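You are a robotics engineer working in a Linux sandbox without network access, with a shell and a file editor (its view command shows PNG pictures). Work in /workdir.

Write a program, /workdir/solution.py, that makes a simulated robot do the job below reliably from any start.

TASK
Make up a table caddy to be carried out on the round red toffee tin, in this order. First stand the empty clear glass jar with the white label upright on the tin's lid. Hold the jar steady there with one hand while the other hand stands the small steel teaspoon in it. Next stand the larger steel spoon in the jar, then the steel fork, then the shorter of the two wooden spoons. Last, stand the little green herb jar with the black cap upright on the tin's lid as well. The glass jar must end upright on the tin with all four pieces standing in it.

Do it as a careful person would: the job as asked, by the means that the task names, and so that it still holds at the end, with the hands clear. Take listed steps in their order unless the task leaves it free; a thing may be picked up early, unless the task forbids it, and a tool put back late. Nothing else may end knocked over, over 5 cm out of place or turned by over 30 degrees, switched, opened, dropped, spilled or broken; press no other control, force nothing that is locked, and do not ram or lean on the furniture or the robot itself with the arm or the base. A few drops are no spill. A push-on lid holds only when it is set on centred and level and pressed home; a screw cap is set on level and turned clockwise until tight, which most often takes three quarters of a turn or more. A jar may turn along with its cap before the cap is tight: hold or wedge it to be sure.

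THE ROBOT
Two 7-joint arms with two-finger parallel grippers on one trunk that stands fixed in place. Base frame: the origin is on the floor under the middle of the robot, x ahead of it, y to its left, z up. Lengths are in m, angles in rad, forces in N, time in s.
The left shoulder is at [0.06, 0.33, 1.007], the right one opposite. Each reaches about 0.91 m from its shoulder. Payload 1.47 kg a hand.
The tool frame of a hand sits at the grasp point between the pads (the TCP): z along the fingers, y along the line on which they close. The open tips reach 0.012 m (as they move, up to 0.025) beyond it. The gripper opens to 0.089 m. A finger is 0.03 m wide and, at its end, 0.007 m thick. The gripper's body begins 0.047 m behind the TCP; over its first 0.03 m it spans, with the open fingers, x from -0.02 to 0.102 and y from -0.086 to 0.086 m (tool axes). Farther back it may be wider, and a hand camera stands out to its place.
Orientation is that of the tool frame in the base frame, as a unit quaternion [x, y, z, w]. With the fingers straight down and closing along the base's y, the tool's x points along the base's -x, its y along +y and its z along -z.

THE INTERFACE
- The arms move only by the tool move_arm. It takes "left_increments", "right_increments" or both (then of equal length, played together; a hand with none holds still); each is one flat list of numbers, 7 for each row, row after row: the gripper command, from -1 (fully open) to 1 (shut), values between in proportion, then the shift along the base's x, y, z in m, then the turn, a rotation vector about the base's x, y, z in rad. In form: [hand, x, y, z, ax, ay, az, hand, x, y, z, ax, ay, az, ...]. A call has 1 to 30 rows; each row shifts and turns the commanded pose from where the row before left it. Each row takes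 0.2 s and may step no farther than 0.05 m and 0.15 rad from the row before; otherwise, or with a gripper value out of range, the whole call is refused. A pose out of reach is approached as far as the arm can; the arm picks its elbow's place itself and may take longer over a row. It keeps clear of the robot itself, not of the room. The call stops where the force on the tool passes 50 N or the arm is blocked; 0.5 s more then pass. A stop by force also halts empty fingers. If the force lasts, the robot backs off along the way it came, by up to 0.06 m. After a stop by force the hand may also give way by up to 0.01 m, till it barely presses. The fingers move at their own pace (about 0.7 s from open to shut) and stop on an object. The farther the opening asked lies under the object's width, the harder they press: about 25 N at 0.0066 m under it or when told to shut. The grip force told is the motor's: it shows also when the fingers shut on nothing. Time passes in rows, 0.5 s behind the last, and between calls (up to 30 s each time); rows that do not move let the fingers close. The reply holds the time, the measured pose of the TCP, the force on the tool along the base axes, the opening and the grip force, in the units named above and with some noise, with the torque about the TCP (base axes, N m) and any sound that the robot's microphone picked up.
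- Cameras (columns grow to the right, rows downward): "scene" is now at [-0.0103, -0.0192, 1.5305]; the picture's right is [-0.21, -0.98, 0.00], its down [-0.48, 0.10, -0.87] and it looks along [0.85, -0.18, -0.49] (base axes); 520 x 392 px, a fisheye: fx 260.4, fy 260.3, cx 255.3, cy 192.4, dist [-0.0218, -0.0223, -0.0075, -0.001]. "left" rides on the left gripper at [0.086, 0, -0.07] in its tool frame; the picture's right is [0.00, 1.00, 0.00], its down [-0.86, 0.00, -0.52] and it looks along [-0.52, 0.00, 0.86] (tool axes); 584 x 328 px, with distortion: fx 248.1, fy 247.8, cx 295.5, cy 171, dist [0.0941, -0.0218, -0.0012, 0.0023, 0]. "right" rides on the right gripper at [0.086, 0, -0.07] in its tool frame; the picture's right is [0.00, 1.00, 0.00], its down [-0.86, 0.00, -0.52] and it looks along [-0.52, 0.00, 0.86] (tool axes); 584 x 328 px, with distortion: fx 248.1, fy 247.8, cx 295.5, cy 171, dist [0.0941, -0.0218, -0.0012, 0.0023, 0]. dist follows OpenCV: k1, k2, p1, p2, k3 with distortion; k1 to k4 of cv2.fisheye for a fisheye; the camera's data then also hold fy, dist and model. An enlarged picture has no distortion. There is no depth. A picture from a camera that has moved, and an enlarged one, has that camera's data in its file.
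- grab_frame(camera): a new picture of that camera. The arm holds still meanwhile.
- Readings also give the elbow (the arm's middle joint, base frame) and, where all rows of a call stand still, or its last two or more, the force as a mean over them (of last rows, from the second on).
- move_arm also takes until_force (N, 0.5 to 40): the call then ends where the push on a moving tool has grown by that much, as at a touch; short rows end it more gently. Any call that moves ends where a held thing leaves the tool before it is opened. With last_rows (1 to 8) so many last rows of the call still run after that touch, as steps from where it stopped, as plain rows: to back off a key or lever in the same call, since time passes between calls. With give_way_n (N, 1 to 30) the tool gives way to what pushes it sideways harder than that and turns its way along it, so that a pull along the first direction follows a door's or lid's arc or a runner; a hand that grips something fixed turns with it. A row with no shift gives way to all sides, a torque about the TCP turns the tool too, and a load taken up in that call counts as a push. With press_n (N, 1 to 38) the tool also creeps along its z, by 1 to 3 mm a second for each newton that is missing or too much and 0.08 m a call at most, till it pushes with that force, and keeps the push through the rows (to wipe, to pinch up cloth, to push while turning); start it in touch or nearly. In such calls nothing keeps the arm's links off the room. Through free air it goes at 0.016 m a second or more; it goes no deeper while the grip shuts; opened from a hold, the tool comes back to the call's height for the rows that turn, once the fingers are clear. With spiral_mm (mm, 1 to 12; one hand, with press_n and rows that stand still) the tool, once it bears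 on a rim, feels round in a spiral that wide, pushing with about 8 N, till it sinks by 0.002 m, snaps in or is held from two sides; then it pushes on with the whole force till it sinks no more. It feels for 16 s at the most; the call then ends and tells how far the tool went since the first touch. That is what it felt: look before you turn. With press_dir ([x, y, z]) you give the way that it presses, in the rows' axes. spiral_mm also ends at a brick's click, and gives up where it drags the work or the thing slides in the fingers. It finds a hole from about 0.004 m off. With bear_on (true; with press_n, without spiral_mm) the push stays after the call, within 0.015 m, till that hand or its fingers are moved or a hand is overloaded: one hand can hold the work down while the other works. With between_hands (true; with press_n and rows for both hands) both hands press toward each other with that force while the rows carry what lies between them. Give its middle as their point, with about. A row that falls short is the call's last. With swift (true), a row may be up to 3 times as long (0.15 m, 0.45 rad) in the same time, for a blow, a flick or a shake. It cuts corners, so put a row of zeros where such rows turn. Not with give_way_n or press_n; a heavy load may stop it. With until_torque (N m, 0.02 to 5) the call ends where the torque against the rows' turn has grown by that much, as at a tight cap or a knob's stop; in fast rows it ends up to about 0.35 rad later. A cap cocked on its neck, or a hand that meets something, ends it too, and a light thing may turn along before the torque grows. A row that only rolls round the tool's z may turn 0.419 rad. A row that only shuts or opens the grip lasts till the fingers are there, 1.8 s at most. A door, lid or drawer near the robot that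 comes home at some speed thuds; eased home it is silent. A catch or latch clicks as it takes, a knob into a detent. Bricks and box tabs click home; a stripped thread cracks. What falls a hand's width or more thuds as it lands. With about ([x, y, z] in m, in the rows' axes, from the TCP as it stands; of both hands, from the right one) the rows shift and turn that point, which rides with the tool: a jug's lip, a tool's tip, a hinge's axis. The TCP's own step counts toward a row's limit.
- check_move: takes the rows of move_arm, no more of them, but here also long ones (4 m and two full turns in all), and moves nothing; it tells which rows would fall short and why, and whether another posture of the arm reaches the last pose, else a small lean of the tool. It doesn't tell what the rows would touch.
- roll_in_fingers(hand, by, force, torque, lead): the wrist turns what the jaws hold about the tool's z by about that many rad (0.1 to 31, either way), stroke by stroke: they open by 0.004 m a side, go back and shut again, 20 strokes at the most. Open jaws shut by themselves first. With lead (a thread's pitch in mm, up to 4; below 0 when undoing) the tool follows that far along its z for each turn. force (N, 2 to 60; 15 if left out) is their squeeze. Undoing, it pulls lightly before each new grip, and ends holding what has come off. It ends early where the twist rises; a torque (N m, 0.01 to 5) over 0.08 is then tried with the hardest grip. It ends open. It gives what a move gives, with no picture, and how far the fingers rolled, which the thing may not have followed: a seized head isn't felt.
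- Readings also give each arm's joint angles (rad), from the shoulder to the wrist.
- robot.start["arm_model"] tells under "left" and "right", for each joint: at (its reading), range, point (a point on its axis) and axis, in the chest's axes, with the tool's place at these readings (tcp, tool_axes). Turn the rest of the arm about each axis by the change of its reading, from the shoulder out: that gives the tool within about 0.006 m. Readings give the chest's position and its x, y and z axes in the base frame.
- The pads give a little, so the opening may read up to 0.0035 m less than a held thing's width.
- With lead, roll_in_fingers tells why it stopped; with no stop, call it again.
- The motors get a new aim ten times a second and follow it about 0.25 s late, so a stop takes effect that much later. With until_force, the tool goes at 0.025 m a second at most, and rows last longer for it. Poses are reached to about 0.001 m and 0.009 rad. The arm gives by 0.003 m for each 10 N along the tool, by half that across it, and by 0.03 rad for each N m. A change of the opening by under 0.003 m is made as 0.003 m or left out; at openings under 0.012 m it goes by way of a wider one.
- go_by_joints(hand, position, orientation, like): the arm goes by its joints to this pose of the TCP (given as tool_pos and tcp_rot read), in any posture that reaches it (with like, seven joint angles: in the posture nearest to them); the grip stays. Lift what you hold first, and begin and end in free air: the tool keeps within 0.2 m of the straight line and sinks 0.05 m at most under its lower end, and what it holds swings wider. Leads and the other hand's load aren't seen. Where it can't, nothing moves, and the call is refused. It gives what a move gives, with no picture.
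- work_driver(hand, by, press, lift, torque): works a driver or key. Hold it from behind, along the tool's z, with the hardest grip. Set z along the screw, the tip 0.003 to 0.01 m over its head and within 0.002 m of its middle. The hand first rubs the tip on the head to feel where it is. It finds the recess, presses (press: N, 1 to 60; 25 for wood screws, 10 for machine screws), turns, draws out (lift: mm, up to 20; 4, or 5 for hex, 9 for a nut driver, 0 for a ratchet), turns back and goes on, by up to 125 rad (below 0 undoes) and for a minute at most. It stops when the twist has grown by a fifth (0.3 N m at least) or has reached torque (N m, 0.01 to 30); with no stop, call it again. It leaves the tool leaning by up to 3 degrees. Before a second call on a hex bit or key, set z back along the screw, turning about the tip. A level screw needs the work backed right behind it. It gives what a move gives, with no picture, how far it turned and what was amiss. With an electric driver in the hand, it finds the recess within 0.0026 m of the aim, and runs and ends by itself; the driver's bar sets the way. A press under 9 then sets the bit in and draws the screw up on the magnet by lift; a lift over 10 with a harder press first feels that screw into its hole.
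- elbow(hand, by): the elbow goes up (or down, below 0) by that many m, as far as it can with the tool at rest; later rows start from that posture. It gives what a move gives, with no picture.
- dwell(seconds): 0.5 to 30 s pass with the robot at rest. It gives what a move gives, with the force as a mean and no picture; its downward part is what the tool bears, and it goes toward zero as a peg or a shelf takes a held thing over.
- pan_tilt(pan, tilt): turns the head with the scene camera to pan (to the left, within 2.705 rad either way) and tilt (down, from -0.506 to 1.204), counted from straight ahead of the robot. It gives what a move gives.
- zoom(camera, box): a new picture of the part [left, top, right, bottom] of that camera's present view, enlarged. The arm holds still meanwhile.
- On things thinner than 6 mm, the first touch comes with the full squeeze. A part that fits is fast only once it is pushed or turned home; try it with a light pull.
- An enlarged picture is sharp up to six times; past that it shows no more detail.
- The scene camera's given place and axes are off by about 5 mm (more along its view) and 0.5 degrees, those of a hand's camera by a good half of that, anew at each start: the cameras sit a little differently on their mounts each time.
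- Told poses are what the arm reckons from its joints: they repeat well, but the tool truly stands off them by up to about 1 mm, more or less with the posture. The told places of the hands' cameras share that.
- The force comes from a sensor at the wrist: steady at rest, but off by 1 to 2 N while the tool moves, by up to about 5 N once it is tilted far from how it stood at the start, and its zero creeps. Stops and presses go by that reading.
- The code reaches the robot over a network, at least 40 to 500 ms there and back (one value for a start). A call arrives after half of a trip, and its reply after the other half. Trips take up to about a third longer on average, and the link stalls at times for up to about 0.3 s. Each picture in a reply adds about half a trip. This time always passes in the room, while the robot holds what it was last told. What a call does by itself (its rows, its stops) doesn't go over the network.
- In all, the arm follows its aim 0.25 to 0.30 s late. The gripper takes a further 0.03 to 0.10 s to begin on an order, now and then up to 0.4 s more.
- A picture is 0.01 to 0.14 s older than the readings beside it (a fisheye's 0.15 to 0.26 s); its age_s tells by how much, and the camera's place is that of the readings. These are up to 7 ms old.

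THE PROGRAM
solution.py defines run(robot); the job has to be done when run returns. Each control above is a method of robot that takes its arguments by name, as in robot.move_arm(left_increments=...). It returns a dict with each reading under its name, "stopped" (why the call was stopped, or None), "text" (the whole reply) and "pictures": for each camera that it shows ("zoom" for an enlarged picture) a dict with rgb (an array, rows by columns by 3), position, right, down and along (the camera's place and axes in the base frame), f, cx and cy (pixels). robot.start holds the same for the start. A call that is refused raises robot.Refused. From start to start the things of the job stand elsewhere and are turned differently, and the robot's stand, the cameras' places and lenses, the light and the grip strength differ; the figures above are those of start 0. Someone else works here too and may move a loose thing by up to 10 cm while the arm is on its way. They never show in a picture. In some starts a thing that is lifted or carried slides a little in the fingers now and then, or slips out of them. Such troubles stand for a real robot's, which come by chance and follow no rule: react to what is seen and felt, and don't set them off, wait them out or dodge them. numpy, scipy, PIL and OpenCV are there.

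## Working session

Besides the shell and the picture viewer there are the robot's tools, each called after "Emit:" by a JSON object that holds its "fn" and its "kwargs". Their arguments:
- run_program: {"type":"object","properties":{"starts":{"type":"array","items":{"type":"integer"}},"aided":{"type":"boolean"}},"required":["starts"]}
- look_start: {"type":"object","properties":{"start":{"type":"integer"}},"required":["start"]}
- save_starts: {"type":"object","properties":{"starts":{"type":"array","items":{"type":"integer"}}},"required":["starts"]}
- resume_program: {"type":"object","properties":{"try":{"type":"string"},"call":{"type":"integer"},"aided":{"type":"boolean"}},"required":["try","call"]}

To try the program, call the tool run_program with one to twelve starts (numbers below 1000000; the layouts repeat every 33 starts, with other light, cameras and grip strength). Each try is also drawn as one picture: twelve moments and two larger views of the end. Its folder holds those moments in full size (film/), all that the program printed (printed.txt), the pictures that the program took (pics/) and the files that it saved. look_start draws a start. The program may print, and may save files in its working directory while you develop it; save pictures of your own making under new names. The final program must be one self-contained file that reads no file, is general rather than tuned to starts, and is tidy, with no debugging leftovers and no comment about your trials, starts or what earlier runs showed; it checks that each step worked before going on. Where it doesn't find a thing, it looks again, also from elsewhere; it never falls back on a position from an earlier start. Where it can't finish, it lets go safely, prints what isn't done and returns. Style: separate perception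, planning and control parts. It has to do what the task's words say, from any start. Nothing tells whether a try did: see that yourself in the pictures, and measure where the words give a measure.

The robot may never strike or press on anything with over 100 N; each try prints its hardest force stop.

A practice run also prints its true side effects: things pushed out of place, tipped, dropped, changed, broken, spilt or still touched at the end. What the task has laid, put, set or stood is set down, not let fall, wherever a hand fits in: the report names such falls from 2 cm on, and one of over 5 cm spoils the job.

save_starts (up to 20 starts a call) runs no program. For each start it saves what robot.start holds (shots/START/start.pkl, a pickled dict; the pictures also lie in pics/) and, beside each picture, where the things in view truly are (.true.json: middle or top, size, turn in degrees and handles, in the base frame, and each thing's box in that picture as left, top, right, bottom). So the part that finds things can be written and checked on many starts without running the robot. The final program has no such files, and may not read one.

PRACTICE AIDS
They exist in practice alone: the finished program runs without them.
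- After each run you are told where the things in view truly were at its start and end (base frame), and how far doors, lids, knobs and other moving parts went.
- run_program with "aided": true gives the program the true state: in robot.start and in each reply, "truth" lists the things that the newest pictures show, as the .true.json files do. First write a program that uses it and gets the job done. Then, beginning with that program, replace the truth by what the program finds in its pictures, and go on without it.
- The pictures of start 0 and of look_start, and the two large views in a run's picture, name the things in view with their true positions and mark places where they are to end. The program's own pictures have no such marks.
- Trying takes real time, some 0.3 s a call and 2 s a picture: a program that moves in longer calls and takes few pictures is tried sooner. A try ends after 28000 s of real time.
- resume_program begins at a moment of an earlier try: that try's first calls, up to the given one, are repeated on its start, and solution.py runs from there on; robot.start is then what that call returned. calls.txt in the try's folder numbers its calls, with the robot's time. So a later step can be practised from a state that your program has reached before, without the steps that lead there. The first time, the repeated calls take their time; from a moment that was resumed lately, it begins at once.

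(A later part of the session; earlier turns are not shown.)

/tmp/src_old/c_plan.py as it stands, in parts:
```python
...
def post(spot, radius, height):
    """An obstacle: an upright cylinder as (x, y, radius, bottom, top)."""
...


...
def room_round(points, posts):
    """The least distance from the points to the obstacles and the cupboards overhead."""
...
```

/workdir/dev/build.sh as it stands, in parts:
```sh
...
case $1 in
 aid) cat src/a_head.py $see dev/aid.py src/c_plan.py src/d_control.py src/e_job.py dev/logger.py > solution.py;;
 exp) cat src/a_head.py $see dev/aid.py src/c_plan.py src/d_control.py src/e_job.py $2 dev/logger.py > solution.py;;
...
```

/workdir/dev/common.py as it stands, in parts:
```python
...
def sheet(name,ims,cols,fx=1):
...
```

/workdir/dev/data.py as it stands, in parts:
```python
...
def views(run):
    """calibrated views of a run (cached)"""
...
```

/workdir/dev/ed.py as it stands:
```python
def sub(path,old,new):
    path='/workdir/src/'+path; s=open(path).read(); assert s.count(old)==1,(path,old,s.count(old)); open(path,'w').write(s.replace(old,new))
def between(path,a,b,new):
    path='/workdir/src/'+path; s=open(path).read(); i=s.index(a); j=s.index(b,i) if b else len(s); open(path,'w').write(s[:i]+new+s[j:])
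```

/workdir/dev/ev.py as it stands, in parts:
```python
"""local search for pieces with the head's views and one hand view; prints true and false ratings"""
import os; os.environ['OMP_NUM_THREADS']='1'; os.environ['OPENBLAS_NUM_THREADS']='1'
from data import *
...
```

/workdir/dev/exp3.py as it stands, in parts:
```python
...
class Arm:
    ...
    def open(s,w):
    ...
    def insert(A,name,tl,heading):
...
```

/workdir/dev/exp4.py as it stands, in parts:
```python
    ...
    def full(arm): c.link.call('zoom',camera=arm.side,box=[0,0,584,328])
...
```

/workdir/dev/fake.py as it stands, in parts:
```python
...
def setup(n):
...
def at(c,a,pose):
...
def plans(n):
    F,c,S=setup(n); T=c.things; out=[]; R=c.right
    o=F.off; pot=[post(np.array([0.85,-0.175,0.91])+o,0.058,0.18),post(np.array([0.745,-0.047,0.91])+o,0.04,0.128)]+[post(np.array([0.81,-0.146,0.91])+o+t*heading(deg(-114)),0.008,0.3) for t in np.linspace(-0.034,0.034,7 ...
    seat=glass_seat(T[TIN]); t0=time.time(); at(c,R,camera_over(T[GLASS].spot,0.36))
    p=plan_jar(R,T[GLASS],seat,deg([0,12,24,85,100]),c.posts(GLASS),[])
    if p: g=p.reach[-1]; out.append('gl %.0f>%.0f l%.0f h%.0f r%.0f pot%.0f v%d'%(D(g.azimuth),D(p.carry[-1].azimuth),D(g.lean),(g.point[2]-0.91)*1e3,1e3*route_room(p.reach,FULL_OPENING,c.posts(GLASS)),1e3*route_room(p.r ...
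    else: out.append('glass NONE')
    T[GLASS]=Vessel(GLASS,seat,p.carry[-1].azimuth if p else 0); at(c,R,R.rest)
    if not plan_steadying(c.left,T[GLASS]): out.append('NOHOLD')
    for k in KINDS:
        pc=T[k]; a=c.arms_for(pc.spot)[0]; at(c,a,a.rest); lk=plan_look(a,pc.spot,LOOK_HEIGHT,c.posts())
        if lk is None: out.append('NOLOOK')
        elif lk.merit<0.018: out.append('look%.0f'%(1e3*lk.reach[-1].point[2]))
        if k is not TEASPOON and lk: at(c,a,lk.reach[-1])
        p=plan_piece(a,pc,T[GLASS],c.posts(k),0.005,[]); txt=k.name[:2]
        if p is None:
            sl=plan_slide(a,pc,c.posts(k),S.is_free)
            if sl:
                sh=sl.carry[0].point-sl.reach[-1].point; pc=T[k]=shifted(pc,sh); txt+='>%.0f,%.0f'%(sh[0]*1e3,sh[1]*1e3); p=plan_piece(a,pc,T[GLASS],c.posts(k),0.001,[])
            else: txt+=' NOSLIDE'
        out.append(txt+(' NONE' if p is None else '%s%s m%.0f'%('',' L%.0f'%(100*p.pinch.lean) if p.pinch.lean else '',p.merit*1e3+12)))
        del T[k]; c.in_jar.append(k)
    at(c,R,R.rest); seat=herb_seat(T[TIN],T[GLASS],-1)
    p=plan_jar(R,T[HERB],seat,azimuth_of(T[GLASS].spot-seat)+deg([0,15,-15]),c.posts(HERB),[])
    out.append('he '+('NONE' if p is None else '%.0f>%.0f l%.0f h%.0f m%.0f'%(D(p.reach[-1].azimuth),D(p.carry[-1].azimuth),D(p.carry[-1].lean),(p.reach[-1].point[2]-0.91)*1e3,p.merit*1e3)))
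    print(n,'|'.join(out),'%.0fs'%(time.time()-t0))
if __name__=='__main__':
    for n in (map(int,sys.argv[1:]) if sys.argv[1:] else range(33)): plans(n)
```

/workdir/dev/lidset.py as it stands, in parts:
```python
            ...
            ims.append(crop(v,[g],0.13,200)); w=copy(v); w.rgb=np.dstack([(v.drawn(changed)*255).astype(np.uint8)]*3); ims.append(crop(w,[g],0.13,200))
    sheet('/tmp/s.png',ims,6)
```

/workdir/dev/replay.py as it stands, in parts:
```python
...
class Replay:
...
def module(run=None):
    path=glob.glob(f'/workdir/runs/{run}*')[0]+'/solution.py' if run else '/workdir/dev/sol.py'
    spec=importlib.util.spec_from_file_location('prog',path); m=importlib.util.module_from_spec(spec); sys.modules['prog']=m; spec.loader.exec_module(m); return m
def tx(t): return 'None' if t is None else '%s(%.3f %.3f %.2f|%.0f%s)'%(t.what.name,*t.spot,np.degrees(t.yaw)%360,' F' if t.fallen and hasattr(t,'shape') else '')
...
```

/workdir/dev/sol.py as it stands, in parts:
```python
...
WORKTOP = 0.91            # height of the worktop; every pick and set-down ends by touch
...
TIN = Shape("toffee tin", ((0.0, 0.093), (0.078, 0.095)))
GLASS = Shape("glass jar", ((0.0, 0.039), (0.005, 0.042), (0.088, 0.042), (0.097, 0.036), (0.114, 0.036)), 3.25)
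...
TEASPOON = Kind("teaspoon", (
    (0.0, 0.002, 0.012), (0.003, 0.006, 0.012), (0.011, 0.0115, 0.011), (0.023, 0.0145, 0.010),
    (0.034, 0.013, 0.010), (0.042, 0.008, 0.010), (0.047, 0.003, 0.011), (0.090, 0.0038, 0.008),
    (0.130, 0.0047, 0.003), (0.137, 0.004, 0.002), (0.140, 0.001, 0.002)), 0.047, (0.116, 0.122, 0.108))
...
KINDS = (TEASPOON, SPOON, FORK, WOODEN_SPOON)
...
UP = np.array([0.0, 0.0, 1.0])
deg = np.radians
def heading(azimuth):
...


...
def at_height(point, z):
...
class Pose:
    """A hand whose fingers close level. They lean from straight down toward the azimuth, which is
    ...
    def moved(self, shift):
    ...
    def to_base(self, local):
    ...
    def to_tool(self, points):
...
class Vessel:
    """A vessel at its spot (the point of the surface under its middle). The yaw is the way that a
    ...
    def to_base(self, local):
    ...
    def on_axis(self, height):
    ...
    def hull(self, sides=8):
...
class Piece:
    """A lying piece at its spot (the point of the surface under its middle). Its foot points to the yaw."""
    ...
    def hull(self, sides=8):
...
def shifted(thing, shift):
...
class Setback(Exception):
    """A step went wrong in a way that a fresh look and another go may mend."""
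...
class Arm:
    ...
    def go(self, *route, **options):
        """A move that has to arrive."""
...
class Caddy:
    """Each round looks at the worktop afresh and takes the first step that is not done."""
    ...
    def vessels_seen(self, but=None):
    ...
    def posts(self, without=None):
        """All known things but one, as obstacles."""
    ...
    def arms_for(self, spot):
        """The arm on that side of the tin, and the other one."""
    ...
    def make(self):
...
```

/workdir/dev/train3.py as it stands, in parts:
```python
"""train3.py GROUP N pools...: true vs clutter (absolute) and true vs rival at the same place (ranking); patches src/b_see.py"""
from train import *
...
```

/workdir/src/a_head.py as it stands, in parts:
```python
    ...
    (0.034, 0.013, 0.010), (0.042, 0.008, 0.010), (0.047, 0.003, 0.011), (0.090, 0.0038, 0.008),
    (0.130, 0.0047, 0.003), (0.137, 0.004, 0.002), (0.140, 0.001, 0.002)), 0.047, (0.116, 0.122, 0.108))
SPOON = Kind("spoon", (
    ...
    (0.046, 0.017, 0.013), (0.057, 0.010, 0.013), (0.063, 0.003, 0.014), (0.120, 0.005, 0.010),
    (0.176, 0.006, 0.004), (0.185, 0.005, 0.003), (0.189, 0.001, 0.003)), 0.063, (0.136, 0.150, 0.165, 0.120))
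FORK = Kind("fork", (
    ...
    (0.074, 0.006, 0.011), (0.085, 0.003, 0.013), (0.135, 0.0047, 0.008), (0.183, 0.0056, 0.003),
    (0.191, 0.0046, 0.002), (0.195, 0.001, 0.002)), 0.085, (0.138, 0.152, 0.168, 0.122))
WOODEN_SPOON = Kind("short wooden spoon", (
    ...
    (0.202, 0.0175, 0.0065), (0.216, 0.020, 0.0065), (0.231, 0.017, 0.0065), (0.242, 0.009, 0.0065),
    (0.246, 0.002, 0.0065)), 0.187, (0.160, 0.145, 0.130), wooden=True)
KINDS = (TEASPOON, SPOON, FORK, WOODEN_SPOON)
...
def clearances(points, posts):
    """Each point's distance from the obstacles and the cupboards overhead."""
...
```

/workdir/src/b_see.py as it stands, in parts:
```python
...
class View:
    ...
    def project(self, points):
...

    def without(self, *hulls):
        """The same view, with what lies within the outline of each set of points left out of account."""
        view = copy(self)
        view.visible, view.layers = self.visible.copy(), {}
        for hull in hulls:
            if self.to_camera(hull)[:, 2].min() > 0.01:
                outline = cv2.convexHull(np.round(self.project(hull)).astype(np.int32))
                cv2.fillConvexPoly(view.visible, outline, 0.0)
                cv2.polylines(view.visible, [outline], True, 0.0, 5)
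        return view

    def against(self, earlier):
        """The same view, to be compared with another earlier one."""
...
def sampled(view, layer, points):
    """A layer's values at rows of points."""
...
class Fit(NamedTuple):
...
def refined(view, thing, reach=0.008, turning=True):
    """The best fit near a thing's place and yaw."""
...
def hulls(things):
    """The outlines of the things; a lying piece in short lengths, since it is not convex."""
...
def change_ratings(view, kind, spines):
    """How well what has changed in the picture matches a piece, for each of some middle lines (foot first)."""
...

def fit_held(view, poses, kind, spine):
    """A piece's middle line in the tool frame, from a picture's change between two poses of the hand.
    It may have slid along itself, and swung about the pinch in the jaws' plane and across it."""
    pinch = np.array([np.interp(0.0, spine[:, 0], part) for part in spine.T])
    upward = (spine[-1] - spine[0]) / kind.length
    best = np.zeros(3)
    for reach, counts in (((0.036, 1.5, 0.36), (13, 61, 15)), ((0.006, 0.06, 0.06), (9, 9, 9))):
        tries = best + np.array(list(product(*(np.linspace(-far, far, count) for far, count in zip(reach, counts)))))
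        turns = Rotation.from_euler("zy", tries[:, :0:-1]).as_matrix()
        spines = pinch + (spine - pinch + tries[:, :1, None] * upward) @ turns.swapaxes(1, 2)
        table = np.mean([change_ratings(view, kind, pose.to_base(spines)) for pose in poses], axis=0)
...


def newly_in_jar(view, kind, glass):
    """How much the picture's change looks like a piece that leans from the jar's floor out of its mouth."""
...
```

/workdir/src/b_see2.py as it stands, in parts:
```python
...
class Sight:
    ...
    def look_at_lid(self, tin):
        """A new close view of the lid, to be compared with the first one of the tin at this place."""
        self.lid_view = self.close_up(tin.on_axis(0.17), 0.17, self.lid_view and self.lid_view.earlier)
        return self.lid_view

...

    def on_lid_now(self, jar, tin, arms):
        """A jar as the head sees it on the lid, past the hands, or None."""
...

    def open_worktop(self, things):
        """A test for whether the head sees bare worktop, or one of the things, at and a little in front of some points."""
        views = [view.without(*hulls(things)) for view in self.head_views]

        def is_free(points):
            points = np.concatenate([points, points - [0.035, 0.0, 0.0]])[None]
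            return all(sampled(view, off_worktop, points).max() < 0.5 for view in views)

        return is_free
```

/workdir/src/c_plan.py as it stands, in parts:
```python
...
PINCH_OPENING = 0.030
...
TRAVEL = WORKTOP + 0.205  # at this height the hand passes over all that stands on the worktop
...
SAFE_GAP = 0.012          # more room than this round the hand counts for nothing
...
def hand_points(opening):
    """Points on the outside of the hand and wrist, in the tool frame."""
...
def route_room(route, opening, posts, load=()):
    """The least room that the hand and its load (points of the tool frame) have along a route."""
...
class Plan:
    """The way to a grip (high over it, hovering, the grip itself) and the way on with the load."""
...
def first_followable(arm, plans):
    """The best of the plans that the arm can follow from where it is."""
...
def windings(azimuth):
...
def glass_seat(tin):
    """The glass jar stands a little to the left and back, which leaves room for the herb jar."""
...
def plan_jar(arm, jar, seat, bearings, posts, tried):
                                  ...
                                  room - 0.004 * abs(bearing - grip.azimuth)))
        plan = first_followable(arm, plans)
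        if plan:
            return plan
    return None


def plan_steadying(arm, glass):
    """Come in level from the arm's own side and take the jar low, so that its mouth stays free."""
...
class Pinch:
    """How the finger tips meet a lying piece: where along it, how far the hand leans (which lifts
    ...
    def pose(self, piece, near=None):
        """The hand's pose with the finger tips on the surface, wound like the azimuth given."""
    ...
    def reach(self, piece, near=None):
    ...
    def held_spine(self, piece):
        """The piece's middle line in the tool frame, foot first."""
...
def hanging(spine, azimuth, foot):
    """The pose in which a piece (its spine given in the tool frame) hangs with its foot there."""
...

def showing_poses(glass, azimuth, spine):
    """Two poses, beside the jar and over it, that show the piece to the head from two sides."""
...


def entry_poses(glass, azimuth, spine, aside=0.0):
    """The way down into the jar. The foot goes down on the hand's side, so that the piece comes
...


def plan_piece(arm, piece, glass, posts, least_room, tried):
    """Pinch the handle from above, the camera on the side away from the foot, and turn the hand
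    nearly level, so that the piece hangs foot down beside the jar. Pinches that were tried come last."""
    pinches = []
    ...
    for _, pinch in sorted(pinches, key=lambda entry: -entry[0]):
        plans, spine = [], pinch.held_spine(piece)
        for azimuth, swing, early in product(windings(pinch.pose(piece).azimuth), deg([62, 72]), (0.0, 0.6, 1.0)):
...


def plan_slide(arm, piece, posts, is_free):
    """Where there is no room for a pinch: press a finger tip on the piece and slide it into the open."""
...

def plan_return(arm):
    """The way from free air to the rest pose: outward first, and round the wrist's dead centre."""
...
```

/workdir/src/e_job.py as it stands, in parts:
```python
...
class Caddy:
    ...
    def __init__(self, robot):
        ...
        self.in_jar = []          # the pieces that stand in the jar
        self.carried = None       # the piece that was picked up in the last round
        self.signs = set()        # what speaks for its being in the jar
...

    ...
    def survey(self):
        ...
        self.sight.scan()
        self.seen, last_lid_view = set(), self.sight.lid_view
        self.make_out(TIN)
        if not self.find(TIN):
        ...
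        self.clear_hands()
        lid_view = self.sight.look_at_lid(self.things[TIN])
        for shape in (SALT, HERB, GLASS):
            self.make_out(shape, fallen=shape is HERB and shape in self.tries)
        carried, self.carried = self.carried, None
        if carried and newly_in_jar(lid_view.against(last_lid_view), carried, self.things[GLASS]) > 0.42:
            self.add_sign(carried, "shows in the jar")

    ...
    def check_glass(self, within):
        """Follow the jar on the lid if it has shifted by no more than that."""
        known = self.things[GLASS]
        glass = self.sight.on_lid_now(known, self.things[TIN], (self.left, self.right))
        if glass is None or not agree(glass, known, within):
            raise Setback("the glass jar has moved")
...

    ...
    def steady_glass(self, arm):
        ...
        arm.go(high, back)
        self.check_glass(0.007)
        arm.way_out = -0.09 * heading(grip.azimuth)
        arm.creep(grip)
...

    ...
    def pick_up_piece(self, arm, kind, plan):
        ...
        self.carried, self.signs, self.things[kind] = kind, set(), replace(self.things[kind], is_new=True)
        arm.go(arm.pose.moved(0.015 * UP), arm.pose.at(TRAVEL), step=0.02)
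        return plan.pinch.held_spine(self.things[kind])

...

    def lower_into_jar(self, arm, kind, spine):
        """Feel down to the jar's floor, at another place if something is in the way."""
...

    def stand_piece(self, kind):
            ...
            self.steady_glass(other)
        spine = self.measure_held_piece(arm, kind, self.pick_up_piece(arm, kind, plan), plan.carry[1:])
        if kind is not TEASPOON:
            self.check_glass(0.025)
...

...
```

```bash
cd /workdir/dev; cat > /tmp/e.py <<'E'
import sys; sys.path.insert(0,'/workdir/dev')
from ed import *
between('b_see.py','def fit_held','def newly_in_jar','''def fit_held(view, pose, kind, spine):
    """A held piece's middle line in the tool frame, from the change that it makes in a picture.
    It may have slid along itself, and swung about the pinch."""
    pinch = np.array([np.interp(0.0, spine[:, 0], part) for part in spine.T])
    upward = (spine[-1] - spine[0]) / kind.length
    best = np.zeros(2)
    for slide, swing in ((0.036, 1.5), (0.004, 0.05)):
        tries = best + np.array(list(product(np.linspace(-slide, slide, 19), np.linspace(-swing, swing, 101))))
        turns = Rotation.from_rotvec(tries[:, 1:] * [0.0, 1.0, 0.0]).as_matrix()
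        spines = pinch + (spine - pinch + tries[:, :1, None] * upward) @ turns.swapaxes(1, 2)
        table = change_ratings(view, kind, pose.to_base(spines))
        choice = np.argmax(table - np.abs(tries) @ [2.0, 0.1])
        best = tries[choice]
    return Fit(float(table[choice]), spines[choice])


''')
sub('b_see2.py','tin.on_axis(0.17), 0.17, self.lid_view and','tin.on_axis(0.24), 0.19, self.lid_view and')
sub('b_see2.py','"""A new close view of the lid, to be compared','"""A new close view of the lid and the room over it, to be compared')
between('b_see2.py','    def on_lid_now','    def open_worktop','''    def on_lid_now(self, jar, arms):
        """A jar as the newest view of the lid shows it, past the hands, or None."""
        view = self.lid_view.without(*(arm.pose.to_base(hand_points(arm.opening)) for arm in arms))
        fit = refined(view, jar, 0.06)
        return fit.thing if fit.rating > 0.0 else None

''')
between('c_plan.py','def showing_poses','def entry_poses','''def carrying_ways(grip, glass, azimuth, spine):
    """Ways from a pinch to where the piece hangs over the jar, each with a cost. While the hand
    turns, the piece stays low and well in from the worktop's edge."""
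    over = hanging(spine, azimuth, glass.on_axis(GLASS.height + 0.042))
    side = -np.sign(azimuth)
    place = glass.spot + [0.01, side * np.clip(side * (grip.point[1] - glass.spot[1]), 0.21, 0.3), 0.0]
    for height, share in product((0.09, 0.13, 0.18), (0.85, 0.5, 1.0)):
        lifted = grip.moved(height * UP)
        turning = [Pose(at_height(place, lifted.point[2]), grip.azimuth + part * (azimuth - grip.azimuth), grip.lean)
                   for part in (0.2, share)]
        yield 0.03 * height + 0.002 * abs(share - 0.85), [lifted, *turning, over.moved(-0.07 * heading(azimuth)), over]


''')
between('c_plan.py','        plans, spine = [], pinch.held_spine(piece)','        plan = first_followable(arm, plans)\n        if plan:\n            return plan\n    return None\n\n\ndef plan_slide','''        plans, spine, load = [], pinch.held_spine(piece), pinch.pose(piece).to_tool(piece.hull())
        for azimuth, swing in product(windings(pinch.pose(piece).azimuth), deg([62, 72])):
            hover, grip = pinch.reach(piece, azimuth)
            high = grip.at(max(TRAVEL, hover.point[2]))
            room = min(route_room([arm.pose, high], PINCH_OPENING, posts), SAFE_GAP)
            for cost, carry in carrying_ways(grip, glass, -arm.sign * swing, spine):
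                merit = min(route_room(carry[:-1], 0.01, posts, load), room) - cost - 0.01 * swing
                plans.append(Plan([high, hover, grip], carry, merit - 0.0005 * abs(azimuth - carry[-1].azimuth), pinch))
''')
sub('c_plan.py','''    """Pinch the handle from above, the camera on the side away from the foot, and turn the hand
    nearly level, so that the piece hangs foot down beside the jar.''','''    """Pinch the handle from above, the camera on the side away from the foot, and turn the hand
    nearly level, so that the piece hangs foot down over the jar.''')
sub('e_job.py','''        glass = self.sight.on_lid_now(known, self.things[TIN], (self.left, self.right))
''','''        glass = self.sight.on_lid_now(known, (self.left, self.right))
''')
sub('e_job.py','''        self.check_glass(0.007)
''','''        self.sight.look_at_lid(self.things[TIN])
        self.check_glass(0.007)
''')
between('e_job.py','        arm.go(arm.pose.moved(0.015 * UP), arm.pose.at(TRAVEL)','    def lower_into_jar','''        arm.go(arm.pose.moved(0.015 * UP), arm.pose.at(plan.carry[0].point[2]), step=0.02)
        return plan.pinch.held_spine(self.things[kind])

    def measure_held_piece(self, arm, kind, spine):
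        """Learn from the head's view how the piece now sits in the fingers."""
        before = self.sight.lid_view
        rating, spine = fit_held(self.sight.look_at_lid(self.things[TIN]).against(before), arm.pose, kind, spine)
        if rating < 0.4:
            raise Setback(f"the {kind.name} is not to be seen in the fingers")
        return spine

''')
sub('e_job.py','''        spine = self.measure_held_piece(arm, kind, self.pick_up_piece(arm, kind, plan), plan.carry[1:])
''','''        spine = self.pick_up_piece(arm, kind, plan)
        arm.go(*plan.carry[1:])
        spine = self.measure_held_piece(arm, kind, spine)
''')
sub('e_job.py','''        self.seen, last_lid_view = set(), self.sight.lid_view
''','''        self.seen, last_lid_view = set(), self.lid_view
''')
sub('e_job.py','''        lid_view = self.sight.look_at_lid(self.things[TIN])
        for shape''','''        self.lid_view = self.sight.look_at_lid(self.things[TIN])
        for shape''')
sub('e_job.py','newly_in_jar(lid_view.against','newly_in_jar(self.lid_view.against')
sub('e_job.py','''        self.carried = None       # the piece''','''        self.lid_view = None      # the head's view of the lid at the beginning of the round
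        self.carried = None       # the piece''')
E
python3 /tmp/e.py && ./build.sh log && sed -i "s/' m%.0f'/' m%.0f'/; s/'%s%s m%.0f'%('',' L%.0f'%(100\*p.pinch.lean) if p.pinch.lean else '',p.merit\*1e3+12)/'%s m%.0f h%.0f a%.0f>%.0f>%.0f'%(' L%.0f'%(100*p.pinch.lean) if p.pinch.lean else '',p.merit*1e3+12,(p.carry[0].point[2]-p.reach[-1].point[2])*100,*D([p.carry[i].azimuth for i in (0,2,4)]))/" fake.py && python3 fake.py 0 3 5 11 13 19 26
```

```text
0 gl 6>12 l72 h57 r18 pot53 v4|te>63,-17 m9 h9 a180>80>62|sp m9 h9 a90>-39>-62|fo m1 h9 a90>-39>-62|sh m-1 h9 a-90>-66>-62|he 81>80 l72 h46 m12 3s
3 gl 82>85 l72 h57 r74 pot4 v4|te>45,-47 m9 h9 a179>80>62|sp m9 h9 a90>-39>-62|fo m1 h9 a90>-39>-62|sh m-1 h9 a-90>-66>-62|he 68>65 l72 h46 m12 3s
5 gl 67>85 l72 h57 r38 pot60 v3|te>56,-33 m9 h9 a180>80>62|sp m9 h9 a90>-39>-62|fo m1 h9 a90>-39>-62|sh m-1 h9 a-90>-66>-62|he 70>65 l72 h46 m12 3s
11 gl 29>24 l50 h78 r37 pot68 v3|te>106,-28 m9 h9 a180>80>62|sp m9 h9 a90>-39>-62|fo m1 h9 a90>-39>-62|sh m-1 h9 a-90>-66>-62|he 81>80 l72 h46 m12 3s
13 gl 88>85 l72 h57 r57 pot22 v4|te>63,-17 m9 h9 a180>80>62|sp m9 h9 a90>-39>-62|fo m1 h9 a90>-39>-62|sh m-1 h9 a-90>-66>-62|he 77>80 l72 h46 m12 3s
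19 gl 17>12 l72 h57 r20 pot47 v4|te>63,-17 m9 h9 a180>80>62|sp m9 h9 a90>-39>-62|fo m1 h9 a90>-39>-62|sh m-1 h9 a-90>-66>-62|he 51>50 l72 h46 m12 3s
26 gl 87>85 l72 h57 r47 pot22 v4|te m8 h13 a-32>48>62|sp m9 h9 a90>-39>-62|fo m1 h9 a90>-39>-62|sh m-1 h9 a-90>-66>-62|he 85>80 l72 h46 m12 2s
```

```bash
cd /workdir/dev; cat > /tmp/e.py <<'E'
import sys; sys.path.insert(0,'/workdir/dev')
from ed import *
sub('c_plan.py','''            room = min(route_room([arm.pose, high], PINCH_OPENING, posts), SAFE_GAP)
            for cost, carry in carrying_ways(grip, glass, -arm.sign * swing, spine):
                merit = min(route_room(carry[:-1], 0.01, posts, load), room) - cost - 0.01 * swing
                plans.append(Plan([high, hover, grip], carry, merit - 0.0005 * abs(azimuth - carry[-1].azimuth), pinch))
''','''            coming = route_room([arm.pose, high], PINCH_OPENING, posts)
            for cost, carry in carrying_ways(grip, glass, -arm.sign * swing, spine):
                rooms = [coming, *(route_room(leg, 0.01, posts, load) for leg in (carry[:3], carry[2:4]))]
                merit = np.minimum(rooms, SAFE_GAP).sum() - cost - 0.01 * swing - 0.0005 * abs(azimuth - carry[-1].azimuth)
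                plans.append(Plan([high, hover, grip], carry, merit, pinch))
''')
E
python3 /tmp/e.py && ./build.sh log; cat > mc.py <<'E'
"""coverage of the planners for dropped pieces"""
import os; os.environ['OMP_NUM_THREADS']='1'; os.environ['OPENBLAS_NUM_THREADS']='1'
from fake import *
import multiprocessing as mp
def clutter(o):
    P=[post(np.array([x,y,0.91])+o,0.02,0.11) for x in(0.635,0.67) for y in np.arange(0.17,0.46,0.025)]
    P+=[post(np.array([0.695,y,0.91])+o,0.02,0.12) for y in(0.03,0.055)]+[post(np.array([0.67,y,1.02])+o,0.03,0.08) for y in(0.02,0.045,0.07)]
    P+=[post(np.array([0.612,0.107,0.91])+o,0.025,0.036),post(np.array([0.85,-0.175,0.91])+o,0.058,0.18),post(np.array([0.745,-0.047,0.91])+o,0.04,0.128)]
    return P+[post(np.array([0.58,y,0.91])+o,0.025,0.025) for y in(0.33,0.36,0.39)]
def one(i):
    rng=np.random.default_rng(i); n=int(rng.integers(33)); F,c,S=setup(n); T=c.things; k=KINDS[i%4]; o=F.off; U=clutter(o)
    T[GLASS]=Vessel(GLASS,glass_seat(T[TIN]),0.0)
    for j in KINDS[:i%4]: del T[j]; c.in_jar.append(j)
    base=T[k]; mid=base.spot+([0.05,-0.03,0] if k is TEASPOON else 0)
    while True:
        far=rng.random()<0.5; p=Piece(k,(at_height(T[GLASS].spot,WORKTOP)+[0,(-1 if k is TEASPOON else 1)*0.17,0] if far else mid)+np.r_[rng.normal(0,0.06 if far else 0.03,2),0],rng.uniform(0,6.28) if far else base.yaw+rng.normal(0,0.5))
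        if room_round(p.hull(12),c.posts(k)+U)>-0.003 and p.spot[0]-o[0]>0.365: break
    def is_free(P):
        x,y=(P-o)[:,:2].T; return bool(np.all((x>0.37)&(y>-0.215)&(y<0.45))) and room_round(P,U)>0.005
    T[k]=p; res=''; t0=time.time(); worst=1; sh=np.zeros(3)
    for rep in range(3):
        a=c.arms_for(T[k].spot)[0]; at(c,a,a.rest); pl=plan_piece(a,T[k],T[GLASS],c.posts(k),0.001 if rep else 0.005,[])
        if pl is None:
            b=c.left if a is c.right else c.right
        if pl: res+='P'; worst=min(worst,route_room(pl.reach,PINCH_OPENING,U),route_room(pl.carry,0.01,U)); break
        sl=plan_slide(a,T[k],c.posts(k),is_free)
        if not sl: res+='x'; break
        res+='s'; worst=min(worst,route_room(sl.reach+sl.carry,0.0,U)); d=sl.carry[0].point-sl.reach[-1].point; sh+=d; T[k]=shifted(T[k],d)
    return res,k.name,p.spine([0,k.length])-o,T[TIN].spot-o,worst,time.time()-t0,sh,i
if __name__=='__main__':
    with mp.Pool(2) as P: O=P.map(one,range(int(sys.argv[1])),4)
    import collections
    for k in KINDS: print(k.name,dict(collections.Counter(o[0] for o in O if o[1]==k.name)),'clutter hits',sum(o[4]<0 for o in O if o[1]==k.name))
    print('time',np.round(np.percentile([o[5] for o in O],[50,90,100]),1),'fails',[o[7] for o in O if o[0][-1]!='P'][:30])
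    im=np.full((520,1000,3),255,np.uint8); px=lambda p:(int(500-p[1]*1000),int(820-p[0]*1000))
    for u in clutter(np.zeros(3)): cv2.circle(im,px(u),int(u[2]*1000),(200,200,200),-1)
    cv2.circle(im,px((0.48,-0.03)),95,(0,0,200),1); cv2.line(im,px((0.345,-1)),px((0.345,1)),(0,0,0)); cv2.line(im,px((0,-0.235)),px((1,-0.235)),(0,0,0))
    for o in O:
        if o[0][-1]!='P' or o[4]<0:
            col=(0,0,255) if o[0][-1]!='P' else (255,100,0); cv2.line(im,px(o[2][0]),px(o[2][1]),col,1,cv2.LINE_AA); cv2.circle(im,px(o[2][0]),4,col,-1); cv2.putText(im,str(o[7]),px(o[2][1]),0,0.4,col)
    cv2.imwrite('/tmp/s.png',im)
E
time python3 mc.py 200
```

```text
teaspoon {'P': 45, 'x': 3, 'sP': 2} clutter hits 1
spoon {'sP': 12, 'P': 30, 'x': 8} clutter hits 2
fork {'P': 50} clutter hits 9
short wooden spoon {'P': 47, 'x': 3} clutter hits 3
time [0.2 0.7 1.9] fails [9, 16, 21, 24, 27, 33, 43, 57, 69, 84, 101, 103, 113, 133]
real	0m41.507s
user	1m14.262s
sys	0m6.378s
```

View /tmp/s.png

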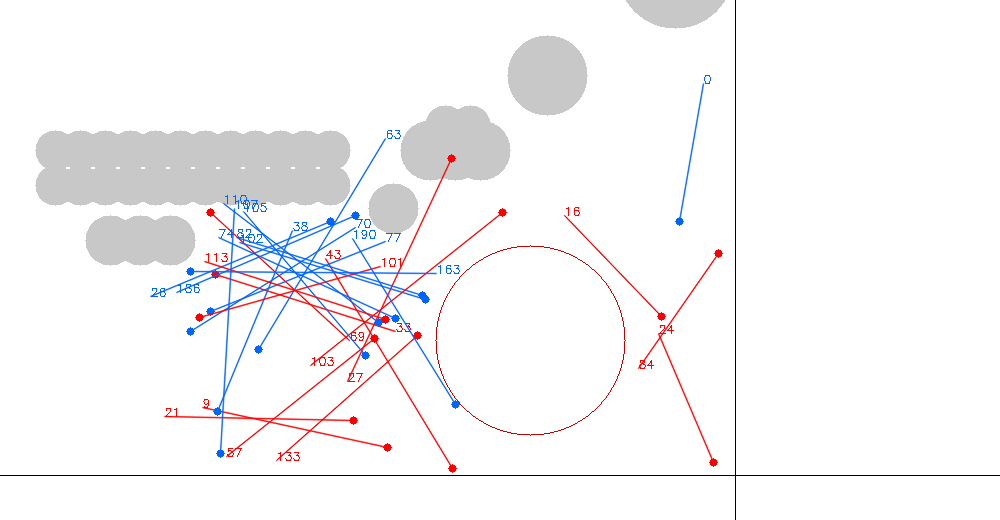

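```bash
cd /workdir/dev; cat > /tmp/a.py <<'E'
import sys; sys.path.insert(0,'/workdir/dev')
from replay import *
m=module('015_start11'); p0=m.plan_slide; ims=[]
def ps(arm,piece,posts,is_free):
    p=p0(arm,piece,posts,is_free); print('n',R.n,tx(piece),[tx(t) for t in C.vessels_seen()],None if p is None else np.round(p.carry[0].point-p.reach[-1].point,3))
    X,Y=np.meshgrid(np.arange(0.8,0.33,-0.004),np.arange(0.05,-0.42,-0.004),indexing='ij'); v=C.sight.head_views[0]
    F=np.array([[is_free(np.array([[x,y,0.92]])) for x,y in zip(a,b)] for a,b in zip(X,Y)])
    uv=v.project(np.stack([X,Y,0*X+0.92],-1)); im=cv2.remap(v.rgb,uv[...,0],uv[...,1],cv2.INTER_LINEAR); im[~F]=im[~F]//2+np.uint8([0,0,120]); ims.append(im); return p
m.plan_slide=ps; R=Replay('015_start11',115); C=m.Caddy(R)
try: C.make()
except End: pass
sheet('/tmp/s.png',ims,5,2)
E
python3 /tmp/a.py
```

```text
n 41 teaspoon(0.596 -0.171 0.91|258) ['toffee tin(0.503 -0.107 0.91|0)', 'salt canister(0.643 0.000 0.91|0)', 'herb jar(0.380 -0.248 0.91|0)', 'glass jar(0.515 -0.081 0.99|12)'] [0.095 0.006 0.   ]
n 58 teaspoon(0.527 -0.228 0.91|0) ['toffee tin(0.503 -0.107 0.91|0)', 'salt canister(0.643 0.000 0.91|0)', 'herb jar(0.380 -0.248 0.91|0)', 'glass jar(0.515 -0.081 0.99|12)'] None
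Setback: there is no way to the teaspoon.
n 64 teaspoon(0.588 -0.179 0.91|256) ['toffee tin(0.503 -0.107 0.91|0)', 'salt canister(0.643 0.000 0.91|0)', 'herb jar(0.380 -0.248 0.91|0)', 'glass jar(0.515 -0.081 0.99|12)'] [0.095 0.001 0.   ]
n 81 teaspoon(0.526 -0.229 0.91|1) ['toffee tin(0.503 -0.107 0.91|0)', 'salt canister(0.643 0.000 0.91|0)', 'herb jar(0.380 -0.248 0.91|0)', 'glass jar(0.515 -0.081 0.99|12)'] None
Setback: there is no way to the teaspoon.
n 87 teaspoon(0.588 -0.180 0.91|256) ['toffee tin(0.503 -0.107 0.91|0)', 'salt canister(0.643 0.000 0.91|0)', 'herb jar(0.380 -0.248 0.91|0)', 'glass jar(0.515 -0.081 0.99|12)'] [0.095 0.002 0.   ]
n 104 teaspoon(0.527 -0.231 0.91|359) ['toffee tin(0.503 -0.107 0.91|0)', 'salt canister(0.643 0.000 0.91|0)', 'herb jar(0.380 -0.248 0.91|0)', 'glass jar(0.515 -0.081 0.99|12)'] [ 0.068 -0.041  0.   ]
```

View /tmp/s.png

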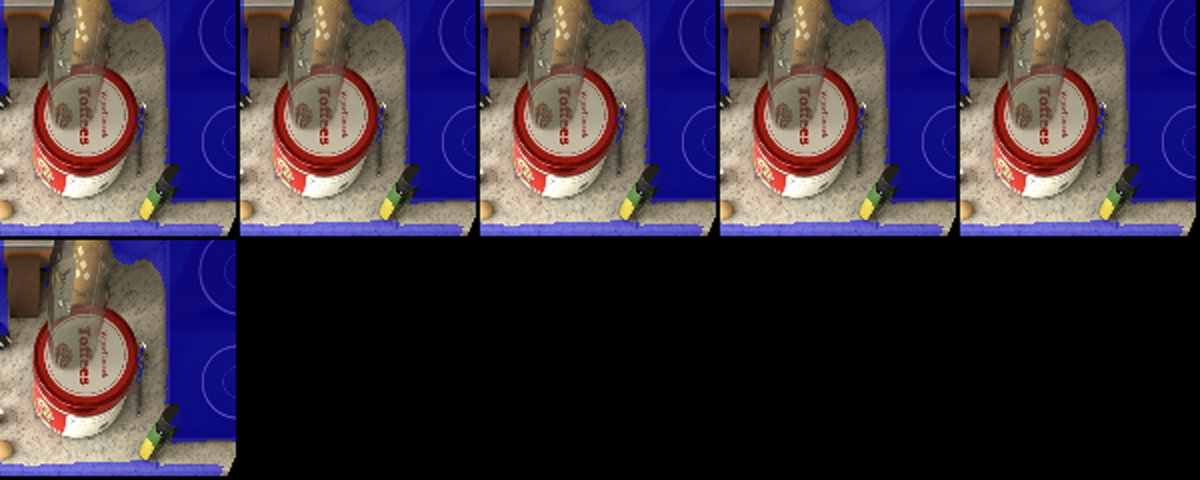

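```bash
cd /workdir/dev; cat > /tmp/e.py <<'E'
import sys; sys.path.insert(0,'/workdir/dev')
from ed import *
sub('b_see.py','def without(self, *hulls):','def without(self, *hulls, margin=0.002):')
sub('b_see.py','cv2.polylines(view.visible, [outline], True, 0.0, 5)','cv2.polylines(view.visible, [outline], True, 0.0, max(5, int(2 * margin * self.scale)))')
sub('b_see2.py','views = [view.without(*hulls(things)) for view in self.head_views]','views = [view.without(*hulls(things), margin=0.014) for view in self.head_views]')
sub('a_head.py','(0.116, 0.122, 0.108))','(0.116, 0.122, 0.128, 0.108))')
sub('a_head.py','(0.136, 0.150, 0.165, 0.120))','(0.136, 0.150, 0.165, 0.120, 0.177))')
sub('a_head.py','(0.138, 0.152, 0.168, 0.122))','(0.138, 0.152, 0.168, 0.122, 0.182))')
sub('a_head.py','(0.160, 0.145, 0.130), wooden','(0.160, 0.145, 0.130, 0.118), wooden')
between('c_plan.py','def plan_slide','def plan_return','''def useful_shifts(piece, posts, is_free):
    """Shifts of a piece over open worktop after which there is room to pinch it, best first. It may
    brush other pieces on the way, but nothing that stands."""
    kind, shifts = piece.kind, []
    spine = piece.spine(np.linspace(0.0, kind.length, 12))
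    spine_now_free = spine[is_free(spine)]
    standing = [entry for entry in posts if entry[4] > piece.spot[2] + 0.03]
    least = min(0.012, room_round(spine, standing) - 0.002)
    hands = [Pinch(along, lean).pose(piece).to_base(hand_points(PINCH_OPENING))
             for along, lean in product(kind.grips[:2], (0.0, 0.15))]
    for distance, direction in product(np.arange(0.02, 0.17, 0.015), np.arange(24) * np.pi / 12):
        shift = distance * heading(piece.yaw + direction)
        steps = np.linspace(0.0, 1.0, 9)[1:, None, None] * shift
        if is_free(np.reshape(spine_now_free + steps, (-1, 3))).all() and room_round(spine + steps, standing) > least:
            room = max(room_round(hand + shift, posts) for hand in hands)
            brushing = np.mean(clearances(spine + steps, posts) < 0.004)
            if room > 0.007:
                shifts.append((min(room, 0.025) - (0.12 + 2 * brushing) * distance - 0.004 * abs(np.sin(direction)), shift))
    return sorted(shifts, key=lambda entry: -entry[0])


def plan_slide(arm, piece, posts, is_free):
    """Where there is no room for a pinch: press a finger tip on the piece and slide it into the open."""
    shifts = useful_shifts(piece, posts, is_free)
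    for some, lean in product((shifts[:4], shifts[4:40:6]), (0.0, -0.25, 0.3)):
        plans = []
        for (merit, shift), share, turn in product(some, (0.45, 0.55, 0.35, 0.68), np.arange(8) * np.pi / 4):
            touch = Pinch(share * piece.kind.length, lean, turn)
            for azimuth in windings(touch.pose(piece).azimuth):
                hover, press = touch.reach(piece, azimuth)
                press = press.moved(0.008 * UP)
                reach = [hover.at(max(TRAVEL, hover.point[2])), hover, press]
                carry = [press.moved(shift), hover.moved(shift)]
                room = route_room(reach + carry, 0.0, posts)
                if room > 0.002:
                    plans.append(Plan(reach, carry, merit + min(room, SAFE_GAP) - 0.02 * abs(share - 0.45)
                                      - 0.001 * abs(azimuth) - 0.003 * abs(np.sin(2 * turn)), touch))
        plan = first_followable(arm, plans)
        if plan:
            return plan
    return None


''')
sub('b_see2.py','''            points = np.concatenate([points, points - [0.035, 0.0, 0.0]])[None]
            return all(sampled(view, off_worktop, points).max() < 0.5 for view in views)
''','''            points = np.stack([points, points - [0.035, 0.0, 0.0]], 1)
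            return np.max([sampled(view, off_worktop, points).max(1) for view in views], axis=0) < 0.5
''')
sub('b_see2.py','at and a little in front of some points."""','at and a little in front of each point."""')
E
python3 /tmp/e.py && ./build.sh log; sed -i 's/return bool(np.all((x>0.37)&(y>-0.215)&(y<0.45))) and room_round(P,U)>0.005/return (x>0.37)\&(y>-0.215)\&(y<0.45)\&(clearances(P,U)>0.005)/' mc.py; sed -i 's/return bool(np.all(\(.*\)))$/return \1/' fake.py; grep -n "x,y=(P" fake.py; time python3 mc.py 300
```

```text
19:        x,y=(P-F.off)[:,:2].T; return (x>0.37)&(y>-0.215)&(y<0.45)&(x<np.where(y<-0.12,0.76,0.57))
teaspoon {'P': 67, 'x': 3, 'sP': 5} clutter hits 1
spoon {'sP': 26, 'P': 48, 'x': 1} clutter hits 8
fork {'P': 73, 'sP': 2} clutter hits 16
short wooden spoon {'P': 71, 'sP': 4} clutter hits 8
time [0.2 1.  4. ] fails [16, 84, 244, 285]
real	1m15.201s
user	2m16.114s
sys	0m11.079s
```

View /tmp/s.png

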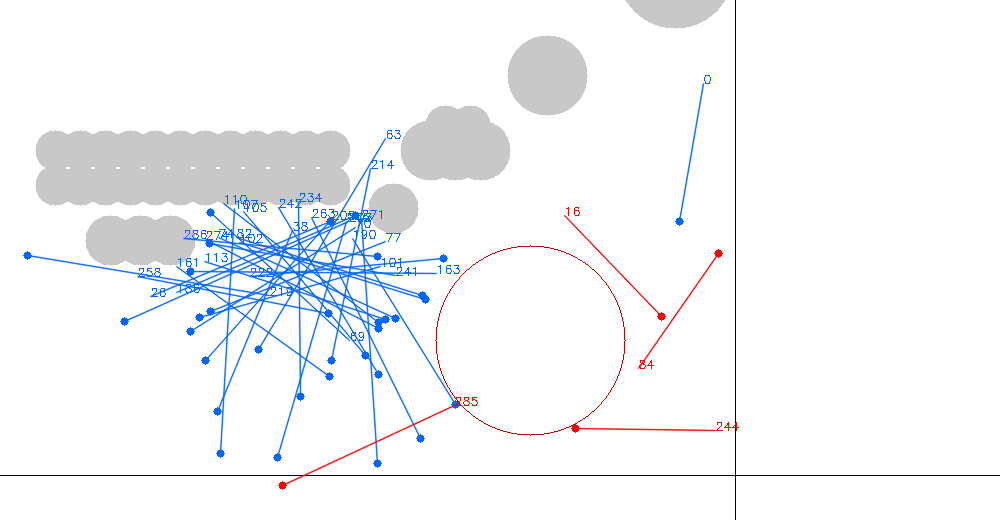

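```bash
cd /workdir/dev; cat > /tmp/a.py <<'E'
import sys; sys.path.insert(0,'/workdir/dev')
from data import *
V={r['n']:v for r,v in views('012_start3') if r['n']<22}
ims=[]
for n in (12,19):
    v=V[n]; im=v.rgb.copy()
    for x,z,c in((0.61,0.91,(0,255,0)),(0.61,0.96,(0,255,255)),(0.61,1.01,(255,0,255))):
        P=v.project(np.array([(x,y,z) for y in np.arange(0.0,0.5,0.01)]))
        for p in P: cv2.circle(im,tuple(int(a) for a in p),1,c,-1)
    ims.append(im)
sheet('/tmp/s.png',ims,2)
E
python3 /tmp/a.py
```

```text
(no output)
```

View /tmp/s.png

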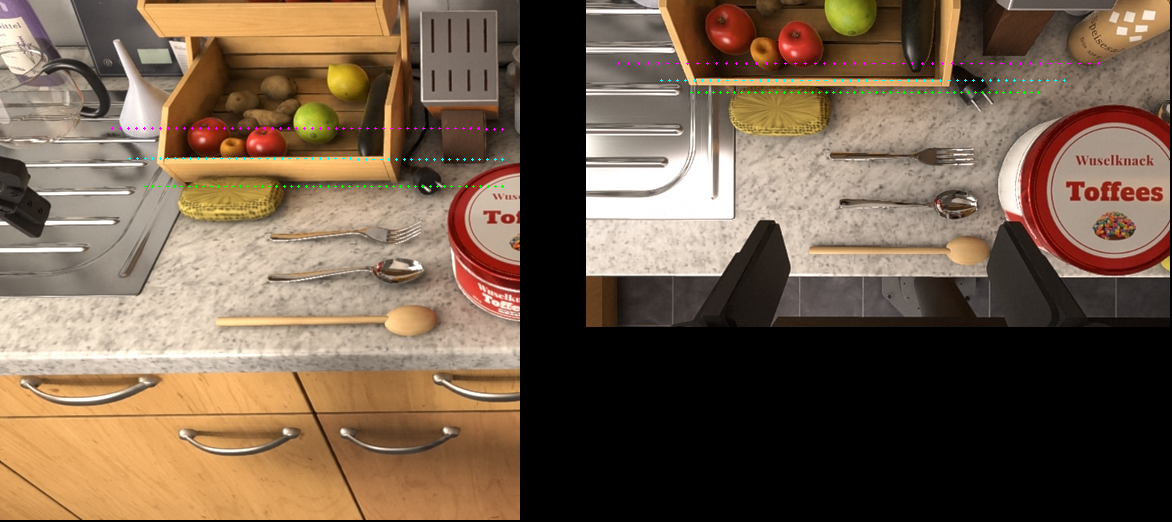

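```bash
cd /workdir/dev; sed -i 's/0.02,0.11) for x in(0.635,0.67)/0.02,0.045 if x<0.65 else 0.07) for x in(0.64,0.68)/' mc.py; python3 -m pyflakes ../solution.py 2>&1 | head; python3 fake.py 2 11 30
```

```text
python3.13: No module named pyflakes
2 gl 71>85 l72 h57 r37 pot52 v3|te>80,0 m33 h9 a180>80>62|sp m33 h9 a90>-39>-62|fo m25 h9 a90>-39>-62|sh m23 h9 a-90>-66>-62|he 80>80 l72 h46 m12 4s
11 gl 29>24 l50 h78 r37 pot68 v3|te>106,-28 m33 h9 a180>80>62|sp m33 h9 a90>-39>-62|fo m25 h9 a90>-39>-62|sh m23 h9 a-90>-66>-62|he 81>80 l72 h46 m12 4s
30 gl 23>24 l50 h78 r33 pot61 v4|te>63,-17 m33 h9 a180>80>62|sp m33 h9 a90>-39>-62|fo L30 m20 h18 a-94>-67>-62|sh m23 h9 a-90>-66>-62|he 49>50 l72 h46 m12 4s
```

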